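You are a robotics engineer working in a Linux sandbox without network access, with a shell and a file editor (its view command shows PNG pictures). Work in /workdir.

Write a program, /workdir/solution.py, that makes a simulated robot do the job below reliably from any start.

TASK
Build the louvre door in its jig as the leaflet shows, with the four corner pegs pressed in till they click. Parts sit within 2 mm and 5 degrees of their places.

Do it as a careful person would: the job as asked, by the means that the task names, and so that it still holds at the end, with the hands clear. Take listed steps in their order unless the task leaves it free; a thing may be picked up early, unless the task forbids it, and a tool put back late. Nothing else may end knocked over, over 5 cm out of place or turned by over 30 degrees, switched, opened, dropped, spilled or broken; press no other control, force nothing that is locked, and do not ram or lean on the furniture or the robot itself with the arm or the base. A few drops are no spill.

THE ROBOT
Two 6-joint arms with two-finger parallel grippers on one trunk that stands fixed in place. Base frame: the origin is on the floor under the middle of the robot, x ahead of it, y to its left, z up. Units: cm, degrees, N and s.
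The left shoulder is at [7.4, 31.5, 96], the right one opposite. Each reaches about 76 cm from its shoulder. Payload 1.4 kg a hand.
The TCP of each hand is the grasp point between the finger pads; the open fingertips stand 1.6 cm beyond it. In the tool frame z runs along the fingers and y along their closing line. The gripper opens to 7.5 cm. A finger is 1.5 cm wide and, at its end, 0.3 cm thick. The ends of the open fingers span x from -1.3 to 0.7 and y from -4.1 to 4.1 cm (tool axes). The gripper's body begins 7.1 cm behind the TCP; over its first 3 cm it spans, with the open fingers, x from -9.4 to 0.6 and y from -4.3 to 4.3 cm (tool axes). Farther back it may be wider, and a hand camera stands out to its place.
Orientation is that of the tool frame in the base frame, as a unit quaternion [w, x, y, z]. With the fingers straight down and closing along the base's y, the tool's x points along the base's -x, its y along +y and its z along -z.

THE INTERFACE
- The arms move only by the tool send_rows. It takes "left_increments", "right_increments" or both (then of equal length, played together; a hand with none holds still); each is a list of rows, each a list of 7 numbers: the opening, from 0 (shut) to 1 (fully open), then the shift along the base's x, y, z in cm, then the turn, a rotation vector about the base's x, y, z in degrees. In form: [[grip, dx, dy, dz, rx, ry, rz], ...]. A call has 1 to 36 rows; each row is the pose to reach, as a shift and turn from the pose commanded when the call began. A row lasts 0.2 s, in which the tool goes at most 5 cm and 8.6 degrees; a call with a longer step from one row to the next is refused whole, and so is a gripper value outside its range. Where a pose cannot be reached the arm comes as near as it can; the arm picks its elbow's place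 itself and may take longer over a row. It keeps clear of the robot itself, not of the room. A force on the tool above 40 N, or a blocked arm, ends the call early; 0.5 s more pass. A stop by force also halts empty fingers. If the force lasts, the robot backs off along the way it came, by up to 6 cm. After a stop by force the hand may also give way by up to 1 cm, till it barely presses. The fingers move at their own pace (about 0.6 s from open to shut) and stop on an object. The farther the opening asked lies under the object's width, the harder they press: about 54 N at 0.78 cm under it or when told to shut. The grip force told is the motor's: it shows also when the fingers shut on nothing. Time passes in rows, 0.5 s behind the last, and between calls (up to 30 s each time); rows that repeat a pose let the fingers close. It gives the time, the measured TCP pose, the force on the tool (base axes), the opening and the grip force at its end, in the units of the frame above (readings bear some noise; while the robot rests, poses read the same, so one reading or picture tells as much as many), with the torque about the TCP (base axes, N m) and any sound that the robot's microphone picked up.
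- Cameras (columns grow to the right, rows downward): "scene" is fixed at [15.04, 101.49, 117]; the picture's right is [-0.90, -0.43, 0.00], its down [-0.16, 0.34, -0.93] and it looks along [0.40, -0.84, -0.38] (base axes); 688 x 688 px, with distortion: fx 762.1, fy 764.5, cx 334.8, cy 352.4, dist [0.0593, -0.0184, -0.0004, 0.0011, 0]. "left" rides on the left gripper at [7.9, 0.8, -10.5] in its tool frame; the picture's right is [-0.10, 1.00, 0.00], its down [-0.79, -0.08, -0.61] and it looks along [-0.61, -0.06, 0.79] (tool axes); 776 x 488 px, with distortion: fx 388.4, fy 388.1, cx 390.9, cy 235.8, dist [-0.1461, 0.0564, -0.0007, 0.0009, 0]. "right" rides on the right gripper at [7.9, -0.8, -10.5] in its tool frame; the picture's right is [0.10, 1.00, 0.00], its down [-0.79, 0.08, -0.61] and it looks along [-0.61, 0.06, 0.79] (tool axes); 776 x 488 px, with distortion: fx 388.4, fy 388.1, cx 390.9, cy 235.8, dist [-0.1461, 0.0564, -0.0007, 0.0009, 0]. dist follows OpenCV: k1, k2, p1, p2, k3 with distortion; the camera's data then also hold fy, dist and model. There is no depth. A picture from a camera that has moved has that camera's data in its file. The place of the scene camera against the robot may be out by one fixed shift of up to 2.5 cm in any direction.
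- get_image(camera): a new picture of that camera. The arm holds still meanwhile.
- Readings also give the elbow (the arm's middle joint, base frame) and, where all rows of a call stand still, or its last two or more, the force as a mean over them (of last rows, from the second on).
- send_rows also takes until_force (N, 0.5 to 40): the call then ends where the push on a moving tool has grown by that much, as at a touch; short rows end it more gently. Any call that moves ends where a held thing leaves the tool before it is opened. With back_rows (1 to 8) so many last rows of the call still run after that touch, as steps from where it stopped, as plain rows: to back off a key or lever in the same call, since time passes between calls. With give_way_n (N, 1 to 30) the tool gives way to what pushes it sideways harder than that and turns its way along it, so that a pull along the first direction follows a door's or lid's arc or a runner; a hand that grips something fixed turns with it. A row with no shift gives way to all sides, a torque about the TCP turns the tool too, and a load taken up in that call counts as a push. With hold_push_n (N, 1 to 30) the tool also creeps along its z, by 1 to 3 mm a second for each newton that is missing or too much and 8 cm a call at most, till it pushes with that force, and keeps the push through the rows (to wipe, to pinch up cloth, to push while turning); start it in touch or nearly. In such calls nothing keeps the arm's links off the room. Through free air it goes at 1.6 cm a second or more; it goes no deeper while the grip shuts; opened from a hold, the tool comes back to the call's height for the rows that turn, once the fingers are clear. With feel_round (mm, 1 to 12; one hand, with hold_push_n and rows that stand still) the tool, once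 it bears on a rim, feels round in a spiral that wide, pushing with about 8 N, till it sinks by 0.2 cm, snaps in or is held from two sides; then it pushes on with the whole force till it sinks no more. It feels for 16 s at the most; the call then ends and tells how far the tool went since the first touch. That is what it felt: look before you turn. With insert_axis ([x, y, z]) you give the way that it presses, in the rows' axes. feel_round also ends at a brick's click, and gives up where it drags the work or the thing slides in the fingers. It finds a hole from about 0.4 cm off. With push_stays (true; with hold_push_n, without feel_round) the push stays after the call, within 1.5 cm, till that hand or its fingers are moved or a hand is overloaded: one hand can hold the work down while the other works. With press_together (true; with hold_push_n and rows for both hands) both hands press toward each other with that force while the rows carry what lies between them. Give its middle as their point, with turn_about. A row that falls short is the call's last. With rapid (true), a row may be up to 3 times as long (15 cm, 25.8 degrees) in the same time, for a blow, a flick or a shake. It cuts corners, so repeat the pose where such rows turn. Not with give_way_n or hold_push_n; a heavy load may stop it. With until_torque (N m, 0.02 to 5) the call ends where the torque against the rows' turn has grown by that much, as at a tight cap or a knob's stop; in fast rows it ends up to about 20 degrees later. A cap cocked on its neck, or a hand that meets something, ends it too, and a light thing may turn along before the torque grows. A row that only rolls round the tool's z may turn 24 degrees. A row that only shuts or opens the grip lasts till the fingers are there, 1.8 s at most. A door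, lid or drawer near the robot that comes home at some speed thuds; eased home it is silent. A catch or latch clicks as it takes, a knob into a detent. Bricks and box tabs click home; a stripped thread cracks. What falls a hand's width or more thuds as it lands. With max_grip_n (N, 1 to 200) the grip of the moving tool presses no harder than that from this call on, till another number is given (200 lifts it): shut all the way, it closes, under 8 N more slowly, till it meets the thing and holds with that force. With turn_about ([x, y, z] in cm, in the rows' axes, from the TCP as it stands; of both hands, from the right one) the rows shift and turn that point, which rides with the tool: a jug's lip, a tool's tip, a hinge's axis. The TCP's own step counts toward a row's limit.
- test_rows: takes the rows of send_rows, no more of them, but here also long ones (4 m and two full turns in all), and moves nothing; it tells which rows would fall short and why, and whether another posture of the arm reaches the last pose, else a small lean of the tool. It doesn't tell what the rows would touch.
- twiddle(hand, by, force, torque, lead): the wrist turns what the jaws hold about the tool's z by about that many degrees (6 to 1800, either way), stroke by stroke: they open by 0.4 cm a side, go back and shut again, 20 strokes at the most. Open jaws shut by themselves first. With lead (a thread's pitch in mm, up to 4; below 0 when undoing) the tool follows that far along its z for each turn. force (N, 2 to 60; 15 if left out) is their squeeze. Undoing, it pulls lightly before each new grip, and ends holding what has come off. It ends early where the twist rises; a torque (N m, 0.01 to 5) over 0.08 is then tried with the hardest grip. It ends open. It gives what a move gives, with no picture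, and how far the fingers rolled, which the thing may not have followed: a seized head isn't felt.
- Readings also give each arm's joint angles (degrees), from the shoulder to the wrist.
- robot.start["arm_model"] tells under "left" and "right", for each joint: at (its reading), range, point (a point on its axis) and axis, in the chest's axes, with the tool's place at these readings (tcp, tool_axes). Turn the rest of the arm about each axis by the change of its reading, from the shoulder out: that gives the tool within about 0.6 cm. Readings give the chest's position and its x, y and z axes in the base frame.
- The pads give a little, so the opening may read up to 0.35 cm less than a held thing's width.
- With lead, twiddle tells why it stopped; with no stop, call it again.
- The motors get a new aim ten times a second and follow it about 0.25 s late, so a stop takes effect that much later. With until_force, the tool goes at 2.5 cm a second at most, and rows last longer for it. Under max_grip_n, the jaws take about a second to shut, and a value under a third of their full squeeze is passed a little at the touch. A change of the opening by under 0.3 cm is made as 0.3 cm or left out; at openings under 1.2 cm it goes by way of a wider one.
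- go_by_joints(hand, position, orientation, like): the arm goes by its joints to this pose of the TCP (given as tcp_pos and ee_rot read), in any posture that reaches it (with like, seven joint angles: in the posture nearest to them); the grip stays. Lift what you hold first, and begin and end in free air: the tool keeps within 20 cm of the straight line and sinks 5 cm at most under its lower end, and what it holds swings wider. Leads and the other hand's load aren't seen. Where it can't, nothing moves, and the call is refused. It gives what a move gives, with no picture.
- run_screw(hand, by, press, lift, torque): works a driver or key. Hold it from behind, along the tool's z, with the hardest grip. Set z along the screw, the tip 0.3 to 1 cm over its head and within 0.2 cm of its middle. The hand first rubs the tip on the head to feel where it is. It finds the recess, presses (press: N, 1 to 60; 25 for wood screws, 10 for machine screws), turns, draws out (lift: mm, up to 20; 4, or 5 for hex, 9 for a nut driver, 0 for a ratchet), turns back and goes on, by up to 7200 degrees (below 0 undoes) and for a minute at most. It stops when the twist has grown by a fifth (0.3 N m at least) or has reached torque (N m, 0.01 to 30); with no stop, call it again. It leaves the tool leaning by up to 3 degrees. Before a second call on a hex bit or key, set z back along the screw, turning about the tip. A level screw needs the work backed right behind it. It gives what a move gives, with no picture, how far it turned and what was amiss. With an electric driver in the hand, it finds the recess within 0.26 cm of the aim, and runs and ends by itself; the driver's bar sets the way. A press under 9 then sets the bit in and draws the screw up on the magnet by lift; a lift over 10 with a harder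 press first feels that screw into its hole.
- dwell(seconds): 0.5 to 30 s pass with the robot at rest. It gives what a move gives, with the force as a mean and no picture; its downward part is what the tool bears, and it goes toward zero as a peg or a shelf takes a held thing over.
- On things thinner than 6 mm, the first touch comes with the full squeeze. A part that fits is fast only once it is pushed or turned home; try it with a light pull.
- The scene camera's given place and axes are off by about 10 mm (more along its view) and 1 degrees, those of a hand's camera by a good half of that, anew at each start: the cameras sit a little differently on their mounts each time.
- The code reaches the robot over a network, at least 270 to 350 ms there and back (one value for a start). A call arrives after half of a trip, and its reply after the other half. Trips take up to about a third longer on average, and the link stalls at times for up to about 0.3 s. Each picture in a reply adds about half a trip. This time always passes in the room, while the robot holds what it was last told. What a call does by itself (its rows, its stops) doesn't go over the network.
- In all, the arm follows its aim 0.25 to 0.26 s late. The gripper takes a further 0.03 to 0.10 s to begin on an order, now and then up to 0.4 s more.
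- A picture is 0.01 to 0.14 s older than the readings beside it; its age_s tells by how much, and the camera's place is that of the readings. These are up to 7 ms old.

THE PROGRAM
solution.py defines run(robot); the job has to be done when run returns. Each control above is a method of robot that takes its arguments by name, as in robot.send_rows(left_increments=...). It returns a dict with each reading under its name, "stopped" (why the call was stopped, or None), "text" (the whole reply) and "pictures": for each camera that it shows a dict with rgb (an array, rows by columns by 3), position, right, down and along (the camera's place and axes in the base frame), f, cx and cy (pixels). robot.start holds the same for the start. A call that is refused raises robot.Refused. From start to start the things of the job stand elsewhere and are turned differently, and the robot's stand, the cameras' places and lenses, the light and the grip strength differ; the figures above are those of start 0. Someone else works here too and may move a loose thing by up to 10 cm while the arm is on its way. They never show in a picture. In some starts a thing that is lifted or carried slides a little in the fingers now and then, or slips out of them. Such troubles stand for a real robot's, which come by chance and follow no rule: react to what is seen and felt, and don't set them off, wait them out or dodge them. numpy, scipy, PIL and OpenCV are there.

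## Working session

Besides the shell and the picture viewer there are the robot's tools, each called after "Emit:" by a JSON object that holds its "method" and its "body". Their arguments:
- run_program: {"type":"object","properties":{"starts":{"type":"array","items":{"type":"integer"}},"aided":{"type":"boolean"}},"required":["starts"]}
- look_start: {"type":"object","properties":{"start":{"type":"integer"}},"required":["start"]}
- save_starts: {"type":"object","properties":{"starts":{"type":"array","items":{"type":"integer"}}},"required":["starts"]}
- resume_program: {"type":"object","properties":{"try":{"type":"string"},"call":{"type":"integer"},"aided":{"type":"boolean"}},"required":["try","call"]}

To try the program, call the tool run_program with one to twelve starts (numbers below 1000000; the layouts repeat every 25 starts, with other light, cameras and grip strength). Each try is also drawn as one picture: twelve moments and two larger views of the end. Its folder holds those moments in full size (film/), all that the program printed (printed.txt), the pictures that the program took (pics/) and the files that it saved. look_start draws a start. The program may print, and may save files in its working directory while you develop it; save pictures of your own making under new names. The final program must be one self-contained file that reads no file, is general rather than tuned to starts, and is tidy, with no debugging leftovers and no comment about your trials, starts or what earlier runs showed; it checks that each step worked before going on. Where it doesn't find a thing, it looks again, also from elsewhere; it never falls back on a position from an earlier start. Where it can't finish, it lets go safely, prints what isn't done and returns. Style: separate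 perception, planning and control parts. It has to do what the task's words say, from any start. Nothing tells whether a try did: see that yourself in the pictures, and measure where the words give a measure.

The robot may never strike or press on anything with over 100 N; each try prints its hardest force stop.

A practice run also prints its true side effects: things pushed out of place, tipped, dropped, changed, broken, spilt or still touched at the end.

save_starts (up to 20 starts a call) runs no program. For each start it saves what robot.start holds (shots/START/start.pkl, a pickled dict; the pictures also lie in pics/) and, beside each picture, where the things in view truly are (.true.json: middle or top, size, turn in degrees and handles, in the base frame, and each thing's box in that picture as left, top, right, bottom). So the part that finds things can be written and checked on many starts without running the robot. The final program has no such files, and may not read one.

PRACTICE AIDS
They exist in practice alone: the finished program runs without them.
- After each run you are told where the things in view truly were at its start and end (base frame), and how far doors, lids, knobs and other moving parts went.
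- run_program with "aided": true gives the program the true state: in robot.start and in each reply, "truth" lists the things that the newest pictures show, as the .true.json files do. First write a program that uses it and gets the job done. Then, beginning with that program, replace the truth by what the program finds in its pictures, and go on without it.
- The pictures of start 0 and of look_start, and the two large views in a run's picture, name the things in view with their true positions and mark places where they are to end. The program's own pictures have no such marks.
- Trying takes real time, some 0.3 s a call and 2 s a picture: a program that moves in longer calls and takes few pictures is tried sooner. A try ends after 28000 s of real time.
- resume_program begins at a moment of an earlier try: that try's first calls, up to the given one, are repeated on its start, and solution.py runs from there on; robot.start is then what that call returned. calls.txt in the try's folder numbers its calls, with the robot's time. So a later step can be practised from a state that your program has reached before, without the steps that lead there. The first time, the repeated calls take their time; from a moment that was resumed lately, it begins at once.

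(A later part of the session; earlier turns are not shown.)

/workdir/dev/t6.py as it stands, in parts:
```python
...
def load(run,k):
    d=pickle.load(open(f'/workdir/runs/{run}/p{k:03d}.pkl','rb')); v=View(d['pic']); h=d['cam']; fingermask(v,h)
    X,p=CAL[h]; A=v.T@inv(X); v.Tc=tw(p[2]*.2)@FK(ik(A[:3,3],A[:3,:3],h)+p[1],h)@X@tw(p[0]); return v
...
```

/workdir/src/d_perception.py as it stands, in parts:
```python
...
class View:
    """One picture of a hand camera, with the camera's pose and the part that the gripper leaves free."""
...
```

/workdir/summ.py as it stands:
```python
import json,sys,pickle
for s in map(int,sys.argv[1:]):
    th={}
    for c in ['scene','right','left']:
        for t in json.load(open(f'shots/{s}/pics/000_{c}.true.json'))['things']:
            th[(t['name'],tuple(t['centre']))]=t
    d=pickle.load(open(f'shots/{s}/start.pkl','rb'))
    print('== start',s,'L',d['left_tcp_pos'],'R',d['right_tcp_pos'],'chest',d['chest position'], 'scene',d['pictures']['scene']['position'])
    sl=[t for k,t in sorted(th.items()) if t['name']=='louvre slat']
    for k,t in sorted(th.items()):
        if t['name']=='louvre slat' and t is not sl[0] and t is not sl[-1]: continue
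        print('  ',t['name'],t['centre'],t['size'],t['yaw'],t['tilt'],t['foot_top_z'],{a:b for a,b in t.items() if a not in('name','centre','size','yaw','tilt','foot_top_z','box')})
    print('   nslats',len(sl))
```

```bash
cd /workdir && cat src/c_arm.py src/d_perception.py
```

```text
# ======================================================================================
# Arm model
# ======================================================================================

SIDE = {"left": 1, "right": -1}
JOINT_LOW = np.array([-148.0, -88, 2, -88, 2, -118])
JOINT_HIGH = np.array([173.0, 118, 175, 88, 178, 118])
SHOULDER_OFFSET, UPPER_ARM, FOREARM, ELBOW_BEND, WRIST_LINK = 2.0, 26.4, 25.225, 13.76, 7.4
WRIST_TO_TCP = np.array([4.4, 0, 16.6])


def arm_base(hand):
    return np.array([6.0, 30.0 * SIDE[hand], 96.0])


def arm_points(hand, joints):
    """Shoulder, elbow, wrist pitch joint and wrist middle, and the tool's axes."""
    side = SIDE[hand]
    swing = rot(z=-side * joints[0])
    pitches = np.radians([joints[1], joints[1] + joints[2] - ELBOW_BEND, joints[1] + joints[2] + joints[3]])
    links = np.array([UPPER_ARM, FOREARM, WRIST_LINK])[:, None] * np.c_[np.sin(pitches), np.zeros(3), np.cos(pitches)]
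    points = np.cumsum(np.vstack([[SHOULDER_OFFSET, 0, 0], links]), 0) @ swing.T + arm_base(hand)
    axes = swing @ rot(y=np.degrees(pitches[2])) @ rot(x=-side * (joints[4] - 90)) @ rot(z=-side * joints[5])
    return points, axes


def forward(hand, joints):
    points, axes = arm_points(hand, joints)
    return pose(points[3] + axes @ WRIST_TO_TCP, axes)


def backward(hand, tools):
    """Joint angles for one tool pose or an array of them; the elbow is straight where it is out of reach."""
    side, axes = SIDE[hand], tools[..., :3, :3]
    wrist = tools[..., :3, 3] - axes @ WRIST_TO_TCP - arm_base(hand)
    swing = np.arctan2(wrist[..., 1], wrist[..., 0])
    cos, sin = np.cos(swing)[..., None], np.sin(swing)[..., None]
    outward, across = cos * axes[..., 0, :] + sin * axes[..., 1, :], cos * axes[..., 1, :] - sin * axes[..., 0, :]
    pitch = np.arctan2(outward[..., 2], axes[..., 2, 2]) % (2 * np.pi)
    out = np.hypot(wrist[..., 0], wrist[..., 1]) - SHOULDER_OFFSET - WRIST_LINK * np.sin(pitch)
    up = wrist[..., 2] - WRIST_LINK * np.cos(pitch)
    bend = np.clip((out ** 2 + up ** 2 - UPPER_ARM ** 2 - FOREARM ** 2) / (2 * UPPER_ARM * FOREARM), -1, 1)
    elbow = np.arccos(bend)
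    lift = np.arctan2(out, up) - np.arctan2(FOREARM * np.sin(elbow), UPPER_ARM + FOREARM * bend)
    elbow = elbow + np.radians(ELBOW_BEND)
    return np.degrees(np.stack([-side * swing, lift, elbow, pitch - lift - elbow,
                                np.pi / 2 + side * np.arcsin(np.clip(across[..., 2], -1, 1)),
                                -side * np.arctan2(across[..., 0], across[..., 1])], -1))


def joint_room(joints):
    """Degrees left to the nearest joint limit or to a straight elbow; negative if there is none."""
    room = np.minimum(joints - JOINT_LOW, JOINT_HIGH - joints).min(-1)
    return np.minimum(room, (joints[..., 2] - ELBOW_BEND - 10) / 2)


class Calibration:
    """Maps joint readings to true tool poses: joint offsets, sag and the arm's foot, learnt from sightings of the jig."""

    ARM_SIGMAS = [1.5, 1.5, 1.5, 2.5, 2.5, 3.5] + [0.7, 0.7, 1.5, 1.0] + [0.3, 0.3, 0.3, 0.6, 0.6, 0.3]
    SIZE = len(ARM_SIGMAS)

    def __init__(self):
        self.state = np.zeros(2 * self.SIZE + 3)
        self.cov = np.diag(np.square(self.ARM_SIGMAS * 2 + [1.0] * 3))
        self.forget_jig(np.eye(4))

    def forget_jig(self, guess):
        self.state[-3:] = guess[0, 3], guess[1, 3], heading(guess)
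        self.hold_jig()
        self.loosen_jig(5, 10)

    def hold_jig(self):
        self.cov[-3:], self.cov[:, -3:] = 0, 0

    def loosen_jig(self, distance, angle):
        self.cov[-3:, -3:] += np.diag(np.square([distance, distance, angle]))

    def jig(self, state=None):
        x, y, yaw = (self.state if state is None else state)[-3:]
        return pose((x, y, JIG_FLOOR), rot(z=yaw))

    def tool(self, hand, joints, state=None):
        own = (self.state if state is None else state)[self.SIZE * HANDS.index(hand):][:self.SIZE]
        points, axes = arm_points(hand, joints)
        weight = points[3] + 5 * axes[:, 2]
        hinge = np.cross([0, 0, 1], points[0] - arm_base(hand)) / SHOULDER_OFFSET
        hinges = np.array([hinge, hinge, hinge, -SIDE[hand] * np.cross(hinge, points[3] - points[2]) / WRIST_LINK])
        levers = np.einsum("ij,ij->i", np.cross(weight - points, [0, 0, -1]), hinges)
        sag = np.r_[0, own[6:10] * (levers - [35, 25, 0, 0]) / [20, 20, 12, 12], 0]
        foot = pose(arm_base(hand))
        return foot @ from_twist(own[10:]) @ inverse(foot) @ forward(hand, joints + own[:6] + sag)

    def truly(self, hand, reading):
        """The true pose of the tool for a pose that is read."""
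        joints = backward(hand, reading)
        return self.tool(hand, joints) @ inverse(forward(hand, joints)) @ reading

    def as_read(self, hand, tool):
        """The pose that is read when the tool truly has this one."""
        reading = tool
        for _ in range(4):
            reading = tool @ inverse(self.truly(hand, reading)) @ reading
        return reading

    def slopes(self, function):
        here = inverse(function(self.state))
        return np.stack([to_twist(here @ function(self.state + step)) / 0.01
                         for step in np.eye(len(self.state)) * 0.01], 1)

    def tool_spread(self, hand, joints):
        """How far the tool may be from where it is thought to be, relative to the jig."""
        slopes = self.slopes(lambda state: inverse(self.jig(state)) @ self.tool(hand, joints, state))
        return slopes @ self.cov @ slopes.T

    def learn(self, hand, joints, tool_in_jig, cov):
        """Take in one measured pose of the tool relative to the jig."""
        def predicted(state):
            return inverse(self.jig(state)) @ self.tool(hand, joints, state)

        before = self.state.copy()
        for _ in range(2):
            slopes = self.slopes(predicted)
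            miss = to_twist(inverse(predicted(self.state)) @ tool_in_jig) + slopes @ (self.state - before)
            gain = self.cov @ slopes.T @ np.linalg.inv(slopes @ self.cov @ slopes.T + cov)
            self.state = before + gain @ miss
        self.cov = self.cov - gain @ slopes @ self.cov
        self.cov = (self.cov + self.cov.T) / 2


# ======================================================================================
# Perception: pictures and the fitting of shapes to their edges
# ======================================================================================

ANGLE_BINS = 12


def picture_pose(picture):
    left, _, right = np.linalg.svd(np.array([picture["right"], picture["down"], picture["along"]]).T)
    return pose(picture["position"], left @ right)


def sample(image, pixels):
    """Bilinear values of an image at pixels given as rows x columns x 2."""
    pixels = pixels.astype(np.float32)
    return cv2.remap(image, pixels[..., 0], pixels[..., 1], cv2.INTER_LINEAR, borderMode=cv2.BORDER_REPLICATE)


def edge_distances(slope_x, slope_y, strength):
    """For each edge direction, every pixel's distance from the nearest such edge."""
    channel = (slope_x ** 2 + slope_y ** 2).argmax(2)[..., None]
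    dx, dy = (np.take_along_axis(slope, channel, 2)[..., 0] for slope in (slope_x, slope_y))
    edges = cv2.Canny((dx * 16).astype(np.int16), (dy * 16).astype(np.int16), 8 * strength, 16 * strength,
                      L2gradient=True) > 0
    angle = np.arctan2(dy, dx) % np.pi * (ANGLE_BINS / np.pi)
    half = ANGLE_BINS / 2
    return np.stack([cv2.distanceTransform((~edges | (np.abs((angle - k + half) % ANGLE_BINS - half) > 1))
                                           .astype(np.uint8), cv2.DIST_L2, 3) for k in range(ANGLE_BINS)])


def angle_bin(along):
    return np.round(np.arctan2(along[..., 0], -along[..., 1]) % np.pi * (ANGLE_BINS / np.pi)).astype(int) % ANGLE_BINS


class View:
    """One picture of a hand camera, with the camera's pose and the part that the gripper leaves free."""

    def __init__(self, picture, tool, mount, opening=None, hand=None, reading=None):
        self.picture, self.rgb = picture, picture["rgb"]
        self.height, self.width = self.rgb.shape[:2]
        self.focal = np.array([picture["f"], picture["fy"]])
        self.centre = np.array([picture["cx"], picture["cy"]])
        self.dist = np.array(picture["dist"], float)
        self.tool, self.mount, self.hand, self.reading = tool, mount, hand, reading
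        self.smooth = cv2.GaussianBlur(self.rgb.astype(np.float32), (0, 0), 0.7)
        self.slope_x = cv2.Sobel(self.smooth, -1, 1, 0, ksize=3) / 8
        self.slope_y = cv2.Sobel(self.smooth, -1, 0, 1, ksize=3) / 8
        self.free = self.clear_of_gripper(opening)
        self._distances = None

    @property
    def camera(self):
        return self.tool @ self.mount

    @property
    def distances(self):
        if self._distances is None:
            grain = np.median(np.abs(self.slope_x).max(2))
            self._distances = edge_distances(self.slope_x, self.slope_y, np.clip(4.5 * grain, 3.0, 6.0))
        return self._distances

    def clear_of_gripper(self, opening):
        covered = np.zeros((self.height, self.width), np.uint8)
        for piece in gripper_pieces(opening) if opening is not None else ():
            pixels = self.project(apply(inverse(self.mount), piece))
            cv2.fillConvexPoly(covered, cv2.convexHull(pixels.round().astype(np.int32)), 1)
        covered[[0, -1]] = covered[:, [0, -1]] = 1
        return cv2.dilate(covered, np.ones((7, 7))) == 0

    def project(self, points):
        """Pixels of points given in the camera's frame."""
        depth = np.maximum(points[..., 2], 0.5)
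        x, y = points[..., 0] / depth, points[..., 1] / depth
        k1, k2, p1, p2, k3 = self.dist
        r = np.minimum(x * x + y * y, 2.5)
        gain = 1 + r * (k1 + r * (k2 + r * k3))
        return np.stack([x * gain + 2 * p1 * x * y + p2 * (r + 2 * x * x),
                         y * gain + p1 * (r + 2 * y * y) + 2 * p2 * x * y], -1) * self.focal + self.centre

    def pixels(self, points):
        """Pixels of points given in the base frame."""
        return self.project(apply(inverse(self.camera), points))

    def indices(self, pixels):
        return (pixels[..., 1].round().clip(0, self.height - 1).astype(int),
                pixels[..., 0].round().clip(0, self.width - 1).astype(int))

    def shows(self, points):
        return self.free[self.indices(self.pixels(points))] & (apply(inverse(self.camera), points)[..., 2] > 3)

    def colours(self, points):
        return self.smooth[self.indices(self.pixels(points))]


class Sighting:
    """A shape's pose as fitted in one picture."""

    def __init__(self, place, information, cov, seen, hits):
        self.pose, self.information, self.cov = place, information, cov
        self.seen, self.hits = seen, hits
        self.count = int(hits.sum())
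        self.share = self.count / max(len(seen), 1)

    @property
    def merit(self):
        return self.count - 0.6 * (len(self.seen) - self.count)


def visible_edges(view, shape, place, others):
    """The shape's edge samples that nothing hides, with their pixels and their directions in the picture."""
    to_camera = inverse(view.camera) @ place
    eye = inverse(to_camera)[:3, 3]
    points, tangents = shape.edges(eye)
    inside = apply(to_camera, points)
    pixels = view.project(inside)
    along = view.project(apply(to_camera, points + 0.02 * tangents)) - pixels
    length = np.linalg.norm(along, axis=1)
    seen = np.flatnonzero((inside[:, 2] > 3) & (length * inside[:, 2] > 0.005 * view.focal[0]))
    blocks = shape.blocks if others is None else shape.blocks + others.moved(inverse(place))
    seen = seen[~blocks.hide(points[seen], eye)]
    return seen, points[seen], pixels[seen], along[seen] / length[seen, None]


def search_pose(view, shape, place, cov, others=None, rounds=10, tries=300):
    """Annealed random search for the pose at which the shape's edges lie on edges of the picture."""
    _, points, pixels, along = visible_edges(view, shape, place, others)
    keep = np.flatnonzero((np.abs(pixels - view.centre) < view.centre + 40).all(1))
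    keep = RANDOM.permutation(keep)[:220]
    if len(keep) < 8:
        return place
    points, bins = points[keep], angle_bin(along[keep])
    to_camera, stiffness = inverse(view.camera) @ place, np.linalg.inv(cov)
    mean, scatter, blur = np.zeros(6), cov, None
    for step in range(rounds):
        twists = RANDOM.multivariate_normal(mean, scatter, tries * (4 if step == 0 else 1))
        twists[0] = mean
        turns = Rotation.from_rotvec(np.radians(twists[:, 3:])).as_matrix()
        pixels = view.project(apply(to_camera, points @ turns.transpose(0, 2, 1) + twists[:, None, :3]))
        blur = np.clip(np.median(pixels.std(0)) / 3, 1.5, 8) if blur is None else max(1.2, 0.8 * blur)
        rows, columns = view.indices(pixels)
        match = 1 / (1 + (view.distances[bins, rows, columns] / blur) ** 2) - 0.45
        score = (match * view.free[rows, columns]).sum(1) - 0.5 * ((twists @ stiffness) * twists).sum(1)
        best = twists[np.argsort(-score)[:tries // 10]]
        mean, scatter = best[:8].mean(0), 1.1 * np.cov(best.T) + 1e-4 * cov
    return place @ from_twist(best[0])


def edge_peaks(view, pixels, along, reach):
    """Offsets and strengths of the picture's edges across each sample."""
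    normals = np.c_[-along[:, 1], along[:, 0]]
    steps = np.arange(-reach - 1, reach + 2.0)
    lines = pixels[:, None] + steps[None, :, None] * normals[:, None]
    dx, dy = (sum(sample(slope, lines + aside * along[:, None]) for aside in (-1.5, 0, 1.5)) / 3
              for slope in (view.slope_x, view.slope_y))
    across = np.linalg.norm(dx * normals[:, :1, None] + dy * normals[:, 1:, None], axis=2)
    askew = np.linalg.norm(dx * along[:, :1, None] + dy * along[:, 1:, None], axis=2)[:, 1:-1]
    before, here, after = across[:, :-2], across[:, 1:-1], across[:, 2:]
    peak = (here > before) & (here >= after) & (here > 3) & (askew < 0.45 * here)
    offsets = steps[1:-1] + np.where(peak, 0.5 * (before - after) / np.minimum(before - 2 * here + after, -1e-6), 0)
    return normals, offsets, np.where(peak, here, 0)


def refine_pose(view, shape, place, guess, cov, others=None, reaches=(4, 3)):
    """Robust least squares on the edges near the shape's outline, held to the guess by its covariance."""
    stiffness, to_view = np.linalg.inv(cov), inverse(view.camera)
    nudges = [from_twist(step) for step in np.eye(6) * 0.01]
    for reach in reaches:
        seen, points, pixels, along = visible_edges(view, shape, place, others)
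        free = view.free[view.indices(pixels)]
        seen, points, pixels, along = seen[free], points[free], pixels[free], along[free]
        if len(seen) < 6:
            return Sighting(place, np.zeros((6, 6)), cov, seen, np.zeros(len(seen), bool))
        normals, offsets, strengths = edge_peaks(view, pixels, along, reach)
        rows = np.arange(len(seen))

        def across(at):
            return ((view.project(apply(to_view @ at, points)) - pixels) * normals).sum(1)

        slopes = np.stack([across(place @ nudge) for nudge in nudges], 1) / 0.01
        for width in np.maximum(reach * np.array([0.6, 0.45, 0.35, 0.28, 0.25]), 0.7):
            now = across(place)
            appeal = np.sqrt(strengths) * np.exp(-0.5 * ((offsets - now[:, None]) / (1.5 * width)) ** 2)
            chosen = appeal.argmax(1)
            found, miss = appeal[rows, chosen] > 1e-3, offsets[rows, chosen] - now
            weights = found / (1 + (miss / width) ** 2) ** 2
            information = slopes.T @ (slopes * weights[:, None])
            pull = slopes.T @ (weights * miss) - stiffness @ to_twist(inverse(guess) @ place)
            place = place @ from_twist(np.linalg.solve(information + stiffness, pull))
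    return Sighting(place, information, np.linalg.inv(information + stiffness), seen, found & (np.abs(miss) < 1.3))


def locate(view, shape, guess, cov, others=None, searches=2):
    """The best fit of a shape near a guess; cov is the guess's covariance in the shape's own frame."""
    starts = [guess] + [search_pose(view, shape, guess, cov, others) for _ in range(searches)]
    fits = [refine_pose(view, shape, start, guess, cov, others) for start in starts]

    def worth(fit):
        away = to_twist(inverse(guess) @ fit.pose)
        return fit.merit - 0.5 * away @ np.linalg.solve(cov, away)

    return max(fits, key=worth)


def propose(view, outline, inside, has_colour, height, cell, blur, yaws, count):
    """Flat poses at which an outline at this height matches edges and has the right colour within."""
    xs, ys = (np.arange(-38, 38, cell) + view.camera[axis, 3] + 22 * view.camera[axis, 2] for axis in (0, 1))
    ground = np.stack([*np.meshgrid(xs, ys, indexing="ij"), np.full((len(xs), len(ys)), height)], -1)
    pixels, shown = view.pixels(ground), view.shows(ground)
    rows, columns = view.indices(pixels)
    scale = view.focal[0] / np.linalg.norm(ground - view.camera[:3, 3], axis=2)
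    per_x, per_y = np.gradient(pixels, axis=(0, 1))
    margin = int(np.linalg.norm(outline.points, axis=1).max() / cell) + 2

    def layer(values):
        return np.pad(values * shown, margin).astype(np.float32)

    layers = []
    for angle in np.arange(ANGLE_BINS) * np.pi / ANGLE_BINS:
        away = view.distances[angle_bin(per_x * np.cos(angle) + per_y * np.sin(angle)), rows, columns] / scale
        layers.append(layer(1 / (1 + (away / blur) ** 2) - 0.4))
    colour = layer(np.where(has_colour(view.smooth[rows, columns]), 0.2, -1.0))
    best, best_yaw = np.zeros(shown.shape, np.float32), np.zeros(shown.shape)
    for yaw in yaws:
        spin = rot(z=yaw)
        along = outline.tangents @ spin.T
        bins = np.round(np.arctan2(along[:, 1], along[:, 0]) * ANGLE_BINS / np.pi).astype(int) % ANGLE_BINS
        places = np.round(np.vstack([outline.points, inside]) @ spin.T / cell).astype(int) + margin
        score = sum(source[x:x + len(xs), y:y + len(ys)]
                    for source, (x, y, _) in zip([layers[k] for k in bins] + [colour] * len(inside), places))
        best_yaw[score > best] = yaw
        np.maximum(best, score, out=best)
    best /= 0.6 * len(outline.points) + 0.2 * len(inside)
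    peaks = np.argwhere((best == cv2.dilate(best, np.ones((int(2 / cell) | 1,) * 2))) & (best > 0.3))
    peaks = sorted(peaks.tolist(), key=lambda peak: -best[peak[0], peak[1]])[:count]
    return [pose(ground[x, y], rot(z=best_yaw[x, y])) for x, y in peaks]


def rectangle(length, width, spacing):
    """The outline of a rectangle with these half sizes, and some points within it."""
    outline = Shape()
    for e in BOTH:
        outline.line((-length, e * width, 0), (length, e * width, 0), int(2 * length / spacing))
        outline.line((e * length, -width, 0), (e * length, width, 0), max(3, int(2 * width / spacing)))
    along = np.linspace(-0.85, 0.85, max(6, int(length / spacing)))
    return outline, np.c_[along * length, np.resize([0.45, -0.45], len(along)) * width, 0 * along]
```

```bash
cd /workdir && cat src/e_scene.py src/f_planning.py
```

```text
# ======================================================================================
# Perception: the jig and the parts on the bench
# ======================================================================================

JIG = jig_shape()
CHEST = Blocks.box((-15, -43, 80), (13.5, 43, 90))
ARM_NOISE = spread(0.08, 0.08, 0.08, 0.15, 0.15, 0.15)


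def is_jig_green(rgb):
    return (rgb[..., 1] > rgb[..., 0] - 8) & (rgb[..., 1] > 60)


class Scene:
    """What is known about the bench."""

    def __init__(self, calibration):
        self.calibration, self.parts = calibration, []
        self.fixtures = CHEST + Blocks.box((0, -120, 60), (120, 120, BENCH))
        self.door, self.red_at_foot = JIG, 0.0

    @property
    def jig(self):
        return self.calibration.jig()

    def keep_off_leaflet(self):
        """The leaflet leans back on a stand behind the jig."""
        foot = shift(self.jig[0, 3] + 20, self.jig[1, 3], BENCH) @ turn(y=24)
        self.fixtures += Blocks.box((0, -22, -1), (12, 22, 32), foot)

    def obstacles(self):
        return self.fixtures + self.door.blocks.moved(self.jig)

    def arm_doubt(self, view, place):
        """Covariance of a pose in a picture that stems from the arm, as a twist about that pose."""
        cov = self.calibration.tool_spread(view.hand, backward(view.hand, view.reading)) + 2 * ARM_NOISE
        return carry_spread(cov, inverse(place) @ view.tool)

    def find_jig(self, view):
        """Search the whole picture for the jig."""
        self.calibration.hold_jig()
        fits = [locate(view, self.door, guess @ turn(z=180 * ((guess[:3, 0] @ self.jig[:3, 0]) < 0)),
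                       self.arm_doubt(view, guess) + spread(1, 1, 0.1, 0.1, 0.1, 3), searches=3)
                for guess in propose(view, *rectangle(16.1, 13.3, 1.5), is_jig_green, JIG_FLOOR, 0.5, 0.8,
                                     range(0, 180, 5), 3)]
        fits = [fit for fit in fits if fit.share > 0.55 and fit.count > 90]
        if not fits:
            return None
        fit = max(fits, key=lambda fit: fit.merit)
        self.calibration.forget_jig(fit.pose)
        return self.learn(view, fit)

    def sight_jig(self, view, others=None):
        """The jig's pose as this picture shows it, or None."""
        self.calibration.loosen_jig(0.03, 0.06)
        fit = locate(view, self.door, self.jig, self.arm_doubt(view, self.jig), others)
        if fit.share < 0.5 or fit.count < 30:
            return None
        return self.learn(view, fit)

    def learn(self, view, fit):
        tool_in_jig = inverse(fit.pose) @ view.tool
        cov = carry_spread(2 * np.linalg.inv(fit.information + 0.1 * np.eye(6)), inverse(tool_in_jig)) + ARM_NOISE
        self.calibration.learn(view.hand, backward(view.hand, view.reading), tool_in_jig, cov)
        view.tool = self.calibration.truly(view.hand, view.reading)
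        return view.tool @ inverse(tool_in_jig)

    def weigh_corners(self, view, jig):
        """Gather evidence on which end of the jig has the red corners."""
        for end, side in itertools.product(BOTH, BOTH):
            points = apply(jig, [(end * 15.3, side * y, 1.0) for y in (9.5, 10.3, 11.0)]
                           + [(end * x, side * 12.3, 1.0) for x in (12.5, 13.3, 14.0)])
            red, green, _ = view.colours(points[view.shows(points)]).T
            self.red_at_foot -= end * np.sum((red - green) / (red + green + 1) - 0.2)


# ======================================================================================
# Planning: clearances, routes, viewpoints
# ======================================================================================

FINGERTIPS = shift(z=FINGER_TIP)


def pointing(yaw=0.0, pitch=0.0, roll=0.0):
    """Fingers down with the camera on the -x side; a positive pitch lowers the camera's side."""
    return turn(z=yaw) @ turn(x=roll) @ turn(y=180 - pitch)


@functools.cache
def gripper_cloud(opening):
    """Balls that cover the gripper, its camera and the wrist: x, y, z and radius, in the tool frame."""
    balls = []
    along, rear, thick = np.array(FINGER_SECTIONS)[::-1].T
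    for z in (1.6, 1.1, 0.6, 0.0, -0.6, -1.2, -2, -3, -4, -5, -6.1):
        back, out = np.interp(z, along, rear), np.interp(z, along, thick)
        balls += [(x, side * (opening / 2 + y), z, 0.05 * (FINGER_TIP - z))
                  for x in np.linspace(back, FINGER_FRONT, 4) for y in (0, out) for side in BOTH]
    balls += [(x, y, z, 0.7) for x in (0.4, -3, -6, -9.2) for y in (-4.2, 0, 4.2) for z in (-7.2, -10)]
    balls += [(-4.4, 0, -13, 3.6), (-4.4, 0, -17, 5.5), (1, 0, -12, 1.0), (4.5, 0, -11.5, 1.2), (8.3, 0, -11, 2.1)]
    return np.array(balls)


def clearance(tool, opening, obstacles, load=None):
    """The least gap between the obstacles and the gripper, or the points that it carries."""
    balls = gripper_cloud(round(opening, 1))
    if load is not None:
        balls = np.vstack([balls, np.c_[load, np.zeros(len(load))]])
    return (obstacles.near(tool[:3, 3], 26).distance(apply(tool, balls[:, :3])) - balls[:, 3]).min()


def joint_path(hand, stations, step=3.5, swing=6.0):
    """Tool poses, one to a row, that pass through these joint angles."""
    path = []
    for start, end in zip(stations, stations[1:]):
        probes = [forward(hand, joints) for joints in np.linspace(start, end, 7)]
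        moves = np.array([to_twist(inverse(a) @ b) for a, b in zip(probes, probes[1:])])
        rows = 6 * max(np.linalg.norm(moves[:, :3], axis=1).max() / step,
                       np.linalg.norm(moves[:, 3:], axis=1).max() / swing)
        path += [forward(hand, joints) for joints in np.linspace(start, end, int(rows) + 2)[1:]]
    return path


def routes(hand, start, end):
    """Ways from one pose to another, from the shortest to the widest."""
    def raised(tool, height, inward):
        joints = backward(hand, shift(z=height) @ tool)
        joints += np.array([0, -1, 1, 0, 0, 0]) * (inward + max(0, 28 - joints[2]) / 2)
        return np.clip(joints, JOINT_LOW + 2, JOINT_HIGH - 2)

    first, last = backward(hand, start), backward(hand, end)
    yield joint_path(hand, [first, last])
    for height, inward in ((2, 0), (4, 0), (7, 0), (5, 6), (10, 0), (10, 10), (14, 20)):
        yield joint_path(hand, [first, raised(start, height, inward), raised(end, height, inward), last])


def viewpoints(target, distance, yaw, pitch=0.0, roll=0.0):
    """Tool poses whose camera sees the target above the fingertips, from the wanted one outward."""
    options = sorted(itertools.product(range(0, -181, -15), BOTH, range(-30, 51, 5), (1, 0.85, 0.7, 1.2)),
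                     key=lambda o: (o[0] / 35) ** 2 + ((o[2] - pitch) / 15) ** 2 + ((o[3] - 1) / 0.2) ** 2)
    for aside, side, dip, share in options:
        eye_line = shift(*(share * distance * rot(y=-22) @ (0, 0, -1) - (7.9, 0, -10.5)))
        yield pose(target) @ pointing(yaw + side * aside, dip, roll) @ eye_line
```

```bash
cd /workdir && cat src/h_control.py src/k_job.py dev/hooks.py dev/x2.py dev/build.sh dev/tools.py
```

```text
# ======================================================================================
# Control: one arm with its gripper and camera
# ======================================================================================

FULL_OPENING, NARROW = 7.5, 1.3


class Arm:
    """Moves are given as true poses of the tool; the calibration turns them into what the motors read."""

    def __init__(self, robot, hand, calibration):
        self.robot, self.hand, self.calibration = robot, hand, calibration
        self.note(robot.start)
        self.aim, self.opening = self.reading, self.width
        self.given_mount = inverse(self.reading) @ picture_pose(robot.start["pictures"][hand])
        self.mount = self.given_mount

    def note(self, reply):
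        w, x, y, z = reply[f"{self.hand}_ee_rot"]
        self.reading = pose(reply[f"{self.hand}_tcp_pos"], Rotation.from_quat([x, y, z, w]).as_matrix())
        self.width, self.reply = reply[f"{self.hand}_gripper_width"], reply

    @property
    def tool(self):
        return self.calibration.truly(self.hand, self.reading)

    def as_read(self, tool):
        return self.calibration.as_read(self.hand, tool)

    def reaches(self, tool, room=2.0):
        return joint_room(backward(self.hand, self.as_read(tool))) > room

    def play(self, readings, **options):
        """Send these poses as rows; tells whether they all ran."""
        while readings:
            rows = [np.r_[self.opening / FULL_OPENING, at[:3, 3] - self.aim[:3, 3], rotvec(at[:3, :3] @ self.aim[:3, :3].T)]
                    for at in readings[:36]]
            rows = list(itertools.takewhile(lambda row: np.linalg.norm(row[4:]) < 125, rows))
            reply = self.robot.send_rows(**{f"{self.hand}_increments": np.round(rows, 4).tolist()}, **options)
            self.note(reply)
            if reply["stopped"] or any("out of reach" in key for key in reply):
                self.aim = self.reading
                return False
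            self.aim, readings = readings[len(rows) - 1], readings[len(rows):]
        return True

    def line(self, reading, step, **options):
        move = to_twist(inverse(self.aim) @ reading)
        rows = int(max(np.linalg.norm(move[:3]) / step, np.linalg.norm(move[3:]) / min(6, 3 * step))) + 1
        return self.play([between(self.aim, reading, row / rows) for row in range(1, rows + 1)], **options)

    def move(self, tool, step=2.0, **options):
        """Go in a straight line."""
        return self.line(self.as_read(tool), step, **options)

    def miss(self, tool, points):
        return np.linalg.norm(apply(self.tool, points) - apply(tool, points), axis=1).max()

    def settle(self, tool, points=((0, 0, FINGER_TIP),), tolerance=0.12, tries=4):
        """In free air: correct the aim until these points of the tool are where they should be."""
        for _ in range(tries):
            if self.miss(tool, points) < tolerance:
                break
            self.aim = between(self.aim, self.reading, 0.65)
            self.move(tool)

    def grip(self, opening, **options):
        self.opening = opening
        self.play([self.aim], **options)

    def travel(self, tool, obstacles, load=None, opening=None):
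        """Go to a pose by the shortest way that is free."""
        widest = max(self.width, opening or 0)

        def gap(reading):
            return clearance(self.calibration.truly(self.hand, reading), widest, obstacles, load)

        end = self.as_read(tool)
        needed, tried = min(1.2, gap(self.aim) - 0.1, gap(end) - 0.1), []
        for path in routes(self.hand, self.aim, end):
            tried.append((min(map(gap, path)), path))
            if tried[-1][0] > needed:
                break
        least, path = max(tried, key=lambda entry: entry[0])
        if least < min(needed, 0):
            raise Trouble("no free way for the arm")
        self.opening = self.opening if opening is None else opening
        if not self.play(self.bridge(path + [end])):
            raise Trouble("the arm was stopped on its way")

    def bridge(self, path):
        """The same path with rows put in where a step is too long."""
        rows = [self.aim]
        for reading in path:
            move = to_twist(inverse(rows[-1]) @ reading)
            count = int(max(np.linalg.norm(move[:3]) / 4.5, np.linalg.norm(move[3:]) / 6.8)) + 1
            rows += [between(rows[-1], reading, row / count) for row in range(1, count + 1)]
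        return rows[1:]

    def look(self):
        picture = self.robot.get_image(camera=self.hand)["pictures"][self.hand]
        self.reading = picture_pose(picture) @ inverse(self.given_mount)
        return View(picture, self.tool, self.mount, self.width, self.hand, self.reading)

    def find_camera(self, pictures):
        """Find where the camera truly sits from the fingers in these pictures, each given with its opening."""
        prior = carry_spread(spread(0.3, 0.3, 0.8, 0.35, 0.35, 0.35), self.given_mount)
        place, cov = np.eye(4), prior
        for picture, opening in pictures:
            fit = locate(View(picture, np.eye(4), self.given_mount), finger_shape(self.hand, opening), place, cov, searches=4)
            if fit.share > 0.6:
                place, cov = fit.pose, fit.cov
        self.mount = inverse(place) @ self.given_mount
        return cov is not prior


# ======================================================================================
# The job
# ======================================================================================

class Job:
    def __init__(self, robot):
        self.robot = robot
        self.calibration = Calibration()
        self.scene = Scene(self.calibration)
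        self.arms = {hand: Arm(robot, hand, self.calibration) for hand in HANDS}
        self.busy = set(HANDS)

    def park(self, hand):
        if hand in self.busy:
            side = SIDE[hand]
            self.arms[hand].travel(shift(26, 48 * side, 96) @ pointing(20 * side, 10), self.scene.obstacles(), opening=NARROW)
            self.busy.remove(hand)

    def use(self, hand):
        """This arm, with the other one out of the way."""
        self.park(HANDS[hand == "left"])
        self.busy.add(hand)
        return self.arms[hand]

    def look_at(self, hand, target, distance, yaw, pitch=0.0, roll=0.0):
        arm, obstacles = self.use(hand), self.scene.obstacles()
        for tool in viewpoints(target, distance, yaw, pitch, roll):
            if tool[2, 3] > 85 and joint_room(backward(hand, tool)) > 0 and arm.reaches(tool) \
                    and clearance(tool, NARROW, obstacles) > 2.5:
                arm.travel(tool, obstacles, opening=NARROW)
                return arm.look()
        raise Trouble("no place to look from")

    def find_jig(self):
        for hand, x, y in (("right", 44, 2), ("left", 40, 10), ("right", 32, -10), ("left", 52, 20), ("right", 52, -15)):
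            if self.scene.find_jig(self.look_at(hand, (x, y, JIG_FLOOR), 36, -25 * SIDE[hand], 5)) is not None:
                return
        raise Trouble("the jig was not found")

    def calibrate(self):
        """Find the cameras on the hands, the jig, and the errors of both arms."""
        for hand, arm in self.arms.items():
            wide = (self.robot.start["pictures"][hand], arm.width)
            self.park(hand)
            arm.find_camera([wide, (arm.look().picture, arm.width)])
        self.find_jig()
        self.scene.keep_off_leaflet()
        for hand in ("right", "left"):
            side = SIDE[hand]
            for x, y, distance, yaw, pitch, roll in ((-4, 0, 30, -25, 10, 0), (-5, 4, 27, -90, 10, -20), (4, 4, 25, -85, 20, 30),
                                                     (-3, 0, 26, 10, 30, 0), (-8, 6, 24, 40, -5, 0)):
                target = self.scene.jig[:3, 3] + (x, y * side, 0)
                view = self.look_at(hand, target, distance, yaw * side, pitch, roll * side)
                jig = self.scene.sight_jig(view)
                if jig is not None:
                    self.scene.weigh_corners(view, jig)
        if self.scene.red_at_foot < 0:
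            self.calibration.state[-1] += 180


# ---- development hooks
import pickle, time
np.set_printoptions(precision=2, suppress=True, linewidth=200)
class Counter:
    def __init__(s, robot): s._r=robot; s.n=0; s.t=0
    def __getattr__(s, k):
        f=getattr(s._r,k)
        if k in('start','Refused'): return f
        def g(**kw):
            s.n+=1; r=f(**kw); s.t=r.get('time',s.t)
            if r.get('stopped'): print('   STOP',s.n,r['stopped'][:150])
            for key in r:
                if 'sound' in key or 'reach' in key: print('   NOTE',s.n,key,r[key])
            return r
        return g
VIEWS=[0]
_look=Arm.look
def look(self):
    v=_look(self); v.number=VIEWS[0]; VIEWS[0]+=1
    d={k:x for k,x in v.picture.items() if k!='rgb'}
    d['png']=cv2.imencode('.png',v.rgb)[1]
    pickle.dump(dict(pic=d,tool=v.tool,mount=v.mount,opening=self.width,hand=v.hand,reading=v.reading,call=self.robot.n,cal=(self.calibration.state.copy(),self.calibration.cov.copy())),open(f'v{v.number:03d}.pkl','wb'))
    return v
Arm.look=look
_learn=Scene.learn
def learn(self,view,fit):
    pre=to_twist(inverse(view.tool)@self.jig@inverse(fit.pose)@view.tool); out=_learn(self,view,fit)
    if VERBOSE: print(f'   jig v{view.number} {view.hand[0]} n={fit.count} s={fit.share:.2f}',pre,self.calibration.state[-3:])
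    return out
Scene.learn=learn
VERBOSE=True
def run(robot):
    robot=Counter(robot); job=Job(robot); t=time.time(); job.calibrate(); print('red',job.scene.red_at_foot,'cpu',time.process_time())
    print(job.calibration.state[:-3].reshape(2,-1))
    x,y=job.scene.jig[:2,3]
    for hand,dx,dy,d,yaw,pitch in (('left',-6,30,34,0,0),('left',8,36,32,0,0),('left',0,42,32,-80,0),('left',0,36,32,70,0),
                                   ('right',-10,-30,34,0,0),('right',8,-40,32,0,0),('right',0,-38,32,80,0),('right',0,-34,32,-70,0)):
        v=job.look_at(hand,(x+dx,y+dy,76),d,yaw,pitch)
    if 0:
        for tool in (shift(30,-15,90)@pointing(100,20,0),shift(30,-35,88)@pointing(-100,20,0),shift(26,-15,95)@pointing(-90,30,0)):
            job.arms['right'].travel(tool,job.scene.obstacles()); job.arms['right'].look()
    pickle.dump(job.calibration.state,open('cal.pkl','wb'))
#!/bin/bash
# usage: build.sh [extra files appended]
cd /workdir; cat src/[a-z]_*.py > dev/lib.py; cat dev/lib.py "$@" > solution.py
import sys,pickle,glob,json,time
sys.path.insert(0,'/workdir/dev')
from lib import *
import lib
from mont import mont
np.set_printoptions(precision=2,suppress=True,linewidth=200)
def q2R(q): return Rotation.from_quat([q[1],q[2],q[3],q[0]]).as_matrix()
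def start(s): return pickle.load(open(f'/workdir/shots/{s}/start.pkl','rb'))
def given_mount(st,h): return inverse(pose(st[h+'_tcp_pos'],q2R(st[h+'_ee_rot'])))@picture_pose(st['pictures'][h])
def draw(v,shape,T,fit=None,z=1,im=None,others=None,gamma=1,col=(0,0,255)):
    if im is None:
        im=v.rgb if gamma==1 else (255*(v.rgb/255.)**gamma).astype(np.uint8)
        im=cv2.resize(im,None,fx=z,fy=z,interpolation=cv2.INTER_CUBIC)
    seen,pts,px,al=visible_edges(v,shape,T,others)
    hit=dict(zip(fit.seen,fit.hits)) if fit is not None else None
    for i,p,t,fr in zip(seen,(px+.5)*z-.5,al*max(2,z),v.free[v.indices(px)]):
        if not fr: continue
        c=col if hit is None or hit.get(i,False) else (255,0,255)
        cv2.line(im,tuple(((p-t)*16).astype(int)),tuple(((p+t)*16).astype(int)),c,1,cv2.LINE_AA,4)
    return im
def fit_params(items,P,keys,reach=3,iters=6,verbose=True):
    """items: dicts with view, build(P), pose, guess, cov, others."""
    for it in range(iters):
        H=np.eye(len(keys))*2.;b=np.zeros(len(keys))
        for d in items:
            v=d['view'];S=d['build'](P)
            f=refine_pose(v,S,d['pose'],d['guess'],d['cov'],d.get('others'),(reach,)); d['pose']=T=f.pose; d['fit']=f
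            seen,pts,px,al=visible_edges(v,S,T,d.get('others')); k=v.free[v.indices(px)]; seen,pts,px,al=seen[k],pts[k],px[k],al[k]
            if len(seen)<6: continue
            n,off,st=edge_peaks(v,px,al,reach); ap=np.sqrt(st)*np.exp(-.5*(off/(reach*.5))**2); j=ap.argmax(1); r=np.arange(len(j)); e=off[r,j]
            w=(ap[r,j]>1e-3)/(1+(e/(reach/3))**2)**2
            eye=(inverse(T)@v.camera)[:3,3]
            Jp=np.stack([((v.pixels(apply(T@from_twist(s),pts))-px)*n).sum(1) for s in np.eye(6)*.01],1)/.01
            Jm=np.stack([((v.pixels(apply(T,d['build']({**P,k:P[k]+.01}).edges(eye)[0][seen]))-px)*n).sum(1) for k in keys],1)/.01
            K0=np.linalg.inv(d['cov']); A=Jp.T@(Jp*w[:,None])+K0; B=Jp.T@(Jm*w[:,None]); K=np.linalg.solve(A,B)
            H+=Jm.T@(Jm*w[:,None])-B.T@K; b+=Jm.T@(w*e)-K.T@(Jp.T@(w*e)-K0@to_twist(inverse(d['guess'])@T))
        for k,x in zip(keys,np.linalg.solve(H,b)): P[k]+=float(x)
    if verbose: print({k:round(P[k],3) for k in keys},'share',np.mean([d['fit'].share for d in items]).round(2))

def fit_groups(groups,P,keys,reach=3,iters=6,prior=2.):
    """groups: dicts with pose, guess, cov, looks=[(view, build, others)]"""
    n=len(keys)
    for it in range(iters):
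        H=np.eye(n)*prior;b=np.zeros(n);back=[];res=[]
        for g in groups:
            T=g['pose'];K0=np.linalg.inv(g['cov']);A=K0.copy();B=np.zeros((6,n));a=-K0@to_twist(inverse(g['guess'])@T)
            for v,build,others in g['looks']:
                S=build(P); seen,pts,px,al=visible_edges(v,S,T,others); k=v.free[v.indices(px)]; seen,pts,px,al=seen[k],pts[k],px[k],al[k]
                if len(seen)<6: continue
                nn,off,st=edge_peaks(v,px,al,reach); ap=np.sqrt(st)*np.exp(-.5*(off/(reach*.5))**2); j=ap.argmax(1); r=np.arange(len(j)); e=off[r,j]
                ok=ap[r,j]>1e-3; w=ok/(1+(e/(reach/3))**2)**2; res.append(np.where(ok,e,9))
                eye=(inverse(T)@v.camera)[:3,3]
                Jp=np.stack([((v.pixels(apply(T@from_twist(s),pts))-px)*nn).sum(1) for s in np.eye(6)*.01],1)/.01
                Jm=np.stack([((v.pixels(apply(T,build({**P,k:P[k]+.01}).edges(eye)[0][seen]))-px)*nn).sum(1) for k in keys],1)/.01 if n else np.zeros((len(e),0))
                A+=Jp.T@(Jp*w[:,None]);B+=Jp.T@(Jm*w[:,None]);a+=Jp.T@(w*e);H+=Jm.T@(Jm*w[:,None]);b+=Jm.T@(w*e)
            K=np.linalg.solve(A,B);H-=B.T@K;b-=K.T@a;back.append((np.linalg.solve(A,a),K))
        d=np.linalg.solve(H,b)
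        for k,x in zip(keys,d): P[k]+=float(x)
        for g,(x,K) in zip(groups,back): g['pose']=g['pose']@from_twist(x-K@d)
    e=np.concatenate(res); sd=np.sqrt(np.diag(np.linalg.inv(H)))
    print(' '.join(f'{k}={P[k]:.3f}({s:.2f})' for k,s in zip(keys,sd)),'share',np.mean(np.abs(e)<1.3).round(2),'rms',np.sqrt(np.mean(e[np.abs(e)<1.3]**2)).round(2))
def rec(run,k): return pickle.load(open(glob.glob(f'/workdir/runs/{run:03d}_*')[0]+f'/p{k:03d}.pkl','rb'))
def read_tool(r):
    h=r['cam']; return pose(r['read'][h+'_tcp_pos'],q2R(r['read'][h+'_ee_rot']))
def true_mount(s,h):
    st=start(s); X=given_mount(st,h); c=carry_spread(spread(.3,.3,.8,.35,.35,.35),X)
    f=locate(View(st['pictures'][h],np.eye(4),X),finger_shape(h,st[h+'_gripper_width']),np.eye(4),c,searches=4)
    return inverse(f.pose)@X
def run_views(run,s,ks):
    M={h:true_mount(s,h) for h in HANDS}; out={}
    for k in ks:
        r=rec(run,k); h=r['cam']; out[k]=View(r['pic'],picture_pose(r['pic'])@inverse(given_mount(start(s),h)),M[h],r['read'][h+'_gripper_width'])
    return out
def truth(s):
    th={}
    for c in ['scene','right','left']:
        for t in json.load(open(f'/workdir/shots/{s}/pics/000_{c}.true.json'))['things']: th[(t['name'],tuple(t['centre']))]=t
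    return [t for k,t in sorted(th.items())]
def true_pose(t): return pose((*t['centre'][:2],t['foot_top_z'][0]),rot(z=t['yaw']+(90 if t['size'][1]>t['size'][0] else 0)))
def crop(v,box,z,gamma=1):
    x0,y0,x1,y1=box; return cv2.resize((255*(v.rgb[y0:y1,x0:x1]/255.)**gamma).astype(np.uint8),None,fx=z,fy=z,interpolation=cv2.INTER_CUBIC)
```

```bash
cd /workdir && cat dev/mont.py && cat >> dev/tools.py <<'EOF'
def rundir(run): return glob.glob(f'/workdir/runs/{run:03d}_*')[0]
def load_view(run,k):
    d=pickle.load(open(rundir(run)+f'/v{k:03d}.pkl','rb')); p=dict(d['pic']); p['rgb']=cv2.imdecode(p.pop('png'),1)
    v=View(p,d['tool'],d['mount'],d['opening'],d['hand'],d['reading']); v.rec=d; v.number=k; return v
def save(name,ims,cols=2):
    h=max(i.shape[0] for i in ims); w=max(i.shape[1] for i in ims); rows=-(-len(ims)//cols); out=np.zeros((rows*h,cols*w,3),np.uint8)
    for k,i in enumerate(ims): out[k//cols*h:k//cols*h+i.shape[0],k%cols*w:k%cols*w+i.shape[1]]=i
    cv2.imwrite(name,out[...,::-1])
EOF
cd dev && python3 -c "
from tools import *
save('/tmp/a.png',[load_view(8,k).rgb for k in range(13,21)],2)
"; cat ../runs/008_start2/printed.txt | tail -30; python3 ../summ.py 2 2>/dev/null || (cd .. && python3 summ.py 2)
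```

```text
import sys,pickle,cv2,numpy as np
def mont(ims,cols,out,scale=1):
    h=max(i.shape[0] for i in ims); w=max(i.shape[1] for i in ims)
    rows=(len(ims)+cols-1)//cols
    W=np.zeros((h*rows,w*cols,3),np.uint8)
    for k,i in enumerate(ims): W[h*(k//cols):h*(k//cols)+i.shape[0],w*(k%cols):w*(k%cols)+i.shape[1]]=i
    if scale!=1: W=cv2.resize(W,None,fx=scale,fy=scale,interpolation=cv2.INTER_AREA if scale<1 else cv2.INTER_CUBIC)
    cv2.imwrite(out,W[...,::-1])
if __name__=='__main__':
    d=sys.argv[1]; ims=[]
    for k in sys.argv[4:]:
        im=pickle.load(open(f'{d}/p{int(k):03d}.pkl','rb'))['pic']['rgb'].copy()
        cv2.putText(im,k,(5,20),0,0.7,(255,0,255),2); ims.append(im)
    mont(ims,int(sys.argv[2]),'/workdir/pics/m.png',float(sys.argv[3]))
   jig v2 r n=196 s=0.70 [ 0.83  0.19 -0.51  0.46 -2.32 -0.08] [48.83 13.24 -1.46]
   jig v3 r n=168 s=0.77 [ 0.04 -0.4   0.44  0.29 -0.1   0.55] [48.46 14.05  1.34]
   jig v4 r n=158 s=0.73 [-0.03  0.13  0.08  0.14  0.78  0.21] [48.69 13.66  0.37]
   jig v5 r n=159 s=0.78 [ 0.43  0.24 -0.12 -0.4  -0.08  0.  ] [48.68 13.65 -0.15]
   jig v6 r n=161 s=0.72 [ 0.01  0.06  0.17 -0.03 -0.36  0.1 ] [48.63 13.64 -0.3 ]
   jig v7 r n=125 s=0.77 [ 0.09 -0.12  0.04 -0.13 -0.26 -0.  ] [48.67 13.64 -0.27]
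   jig v8 l n=195 s=0.85 [-0.68  0.87  0.31 -0.13  5.24  0.42] [46.69 15.32  2.09]
   jig v9 l n=193 s=0.77 [-0.04 -0.2  -0.16  0.12 -0.56  0.14] [46.66 15.48  2.08]
   jig v10 l n=164 s=0.78 [ 0.34  0.03  0.12  0.58 -0.19 -0.09] [46.65 15.31  2.15]
   jig v11 l n=179 s=0.82 [-0.07  0.19  0.06 -0.03  0.11  0.3 ] [46.53 15.39  2.3 ]
   jig v12 l n=152 s=0.83 [-0.11 -0.21 -0.16  0.37 -0.14  0.21] [46.46 15.45  2.41]
red 20.923784 cpu 5.211274252
[[-2.14  0.84 -0.19  5.1  -0.06 -0.25 -0.15  0.17  0.26 -0.31  0.19  0.04 -0.18  0.01 -0.54  0.08]
 [ 2.35 -0.83  0.98 -2.74  0.59 -1.19  0.75  0.13  0.52  0.25 -0.18 -0.05  0.01 -0.21 -0.49  0.09]]
   NOTE 53 right hand out of reach, approached as far as the arm can row 4 (row 4: joint 6 at its end (1 is at the shoulder); short by 0.6 cm and 0.0 degrees)
Traceback (most recent call last):
  File "solution.py", line 1069, in run
    job.arms['right'].travel(tool,job.scene.obstacles()); job.arms['right'].look()
    ~~~~~~~~~~~~~~~~~~~~~~~~^^^^^^^^^^^^^^^^^^^^^^^^^^^^
  File "solution.py", line 941, in travel
    raise Trouble("the arm was stopped on its way")
<run_path>.Trouble: the arm was stopped on its way
== start 2 L [28.71, 31.66, 96.62] R [30.56, -38.37, 96.23] chest [0.02, 0.01, 96.0] scene [-15.46 122.07 123.79]
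   cover strip [44.8, 59.7, 76.0] [3.4, 21.6, 1.9] -85.0 0 [75.1, 77.0] {}
   cover strip [45.4, 54.0, 76.0] [3.4, 21.6, 1.9] -85.0 0 [75.1, 77.0] {}
   lapped rail [47.5, -24.9, 76.3] [23.0, 3.6, 2.8] 0.0 0 [74.9, 77.7] {}
   lapped rail [47.5, -18.5, 76.3] [23.0, 3.6, 2.8] 0.0 0 [74.9, 77.7] {}
   left slotted stile [47.5, -5.5, 76.3] [3.6, 29.0, 2.8] -90.0 0 [74.9, 77.7] {}
   louvre jig [47.5, 14.0, 75.8] [26.6, 32.2, 3.6] -90.0 0 [74.0, 77.6] {}
   louvre slat [32.6, 40.8, 76.4] [17.3, 0.6, 2.6] -85.0 0 [75.1, 77.7] {}
   louvre slat [57.3, 43.1, 76.4] [17.3, 0.6, 2.6] -85.0 0 [75.1, 77.7] {}
   right slotted stile [47.5, -11.9, 76.3] [3.6, 29.0, 2.8] -90.0 0 [74.9, 77.7] {}
   nslats 9
```

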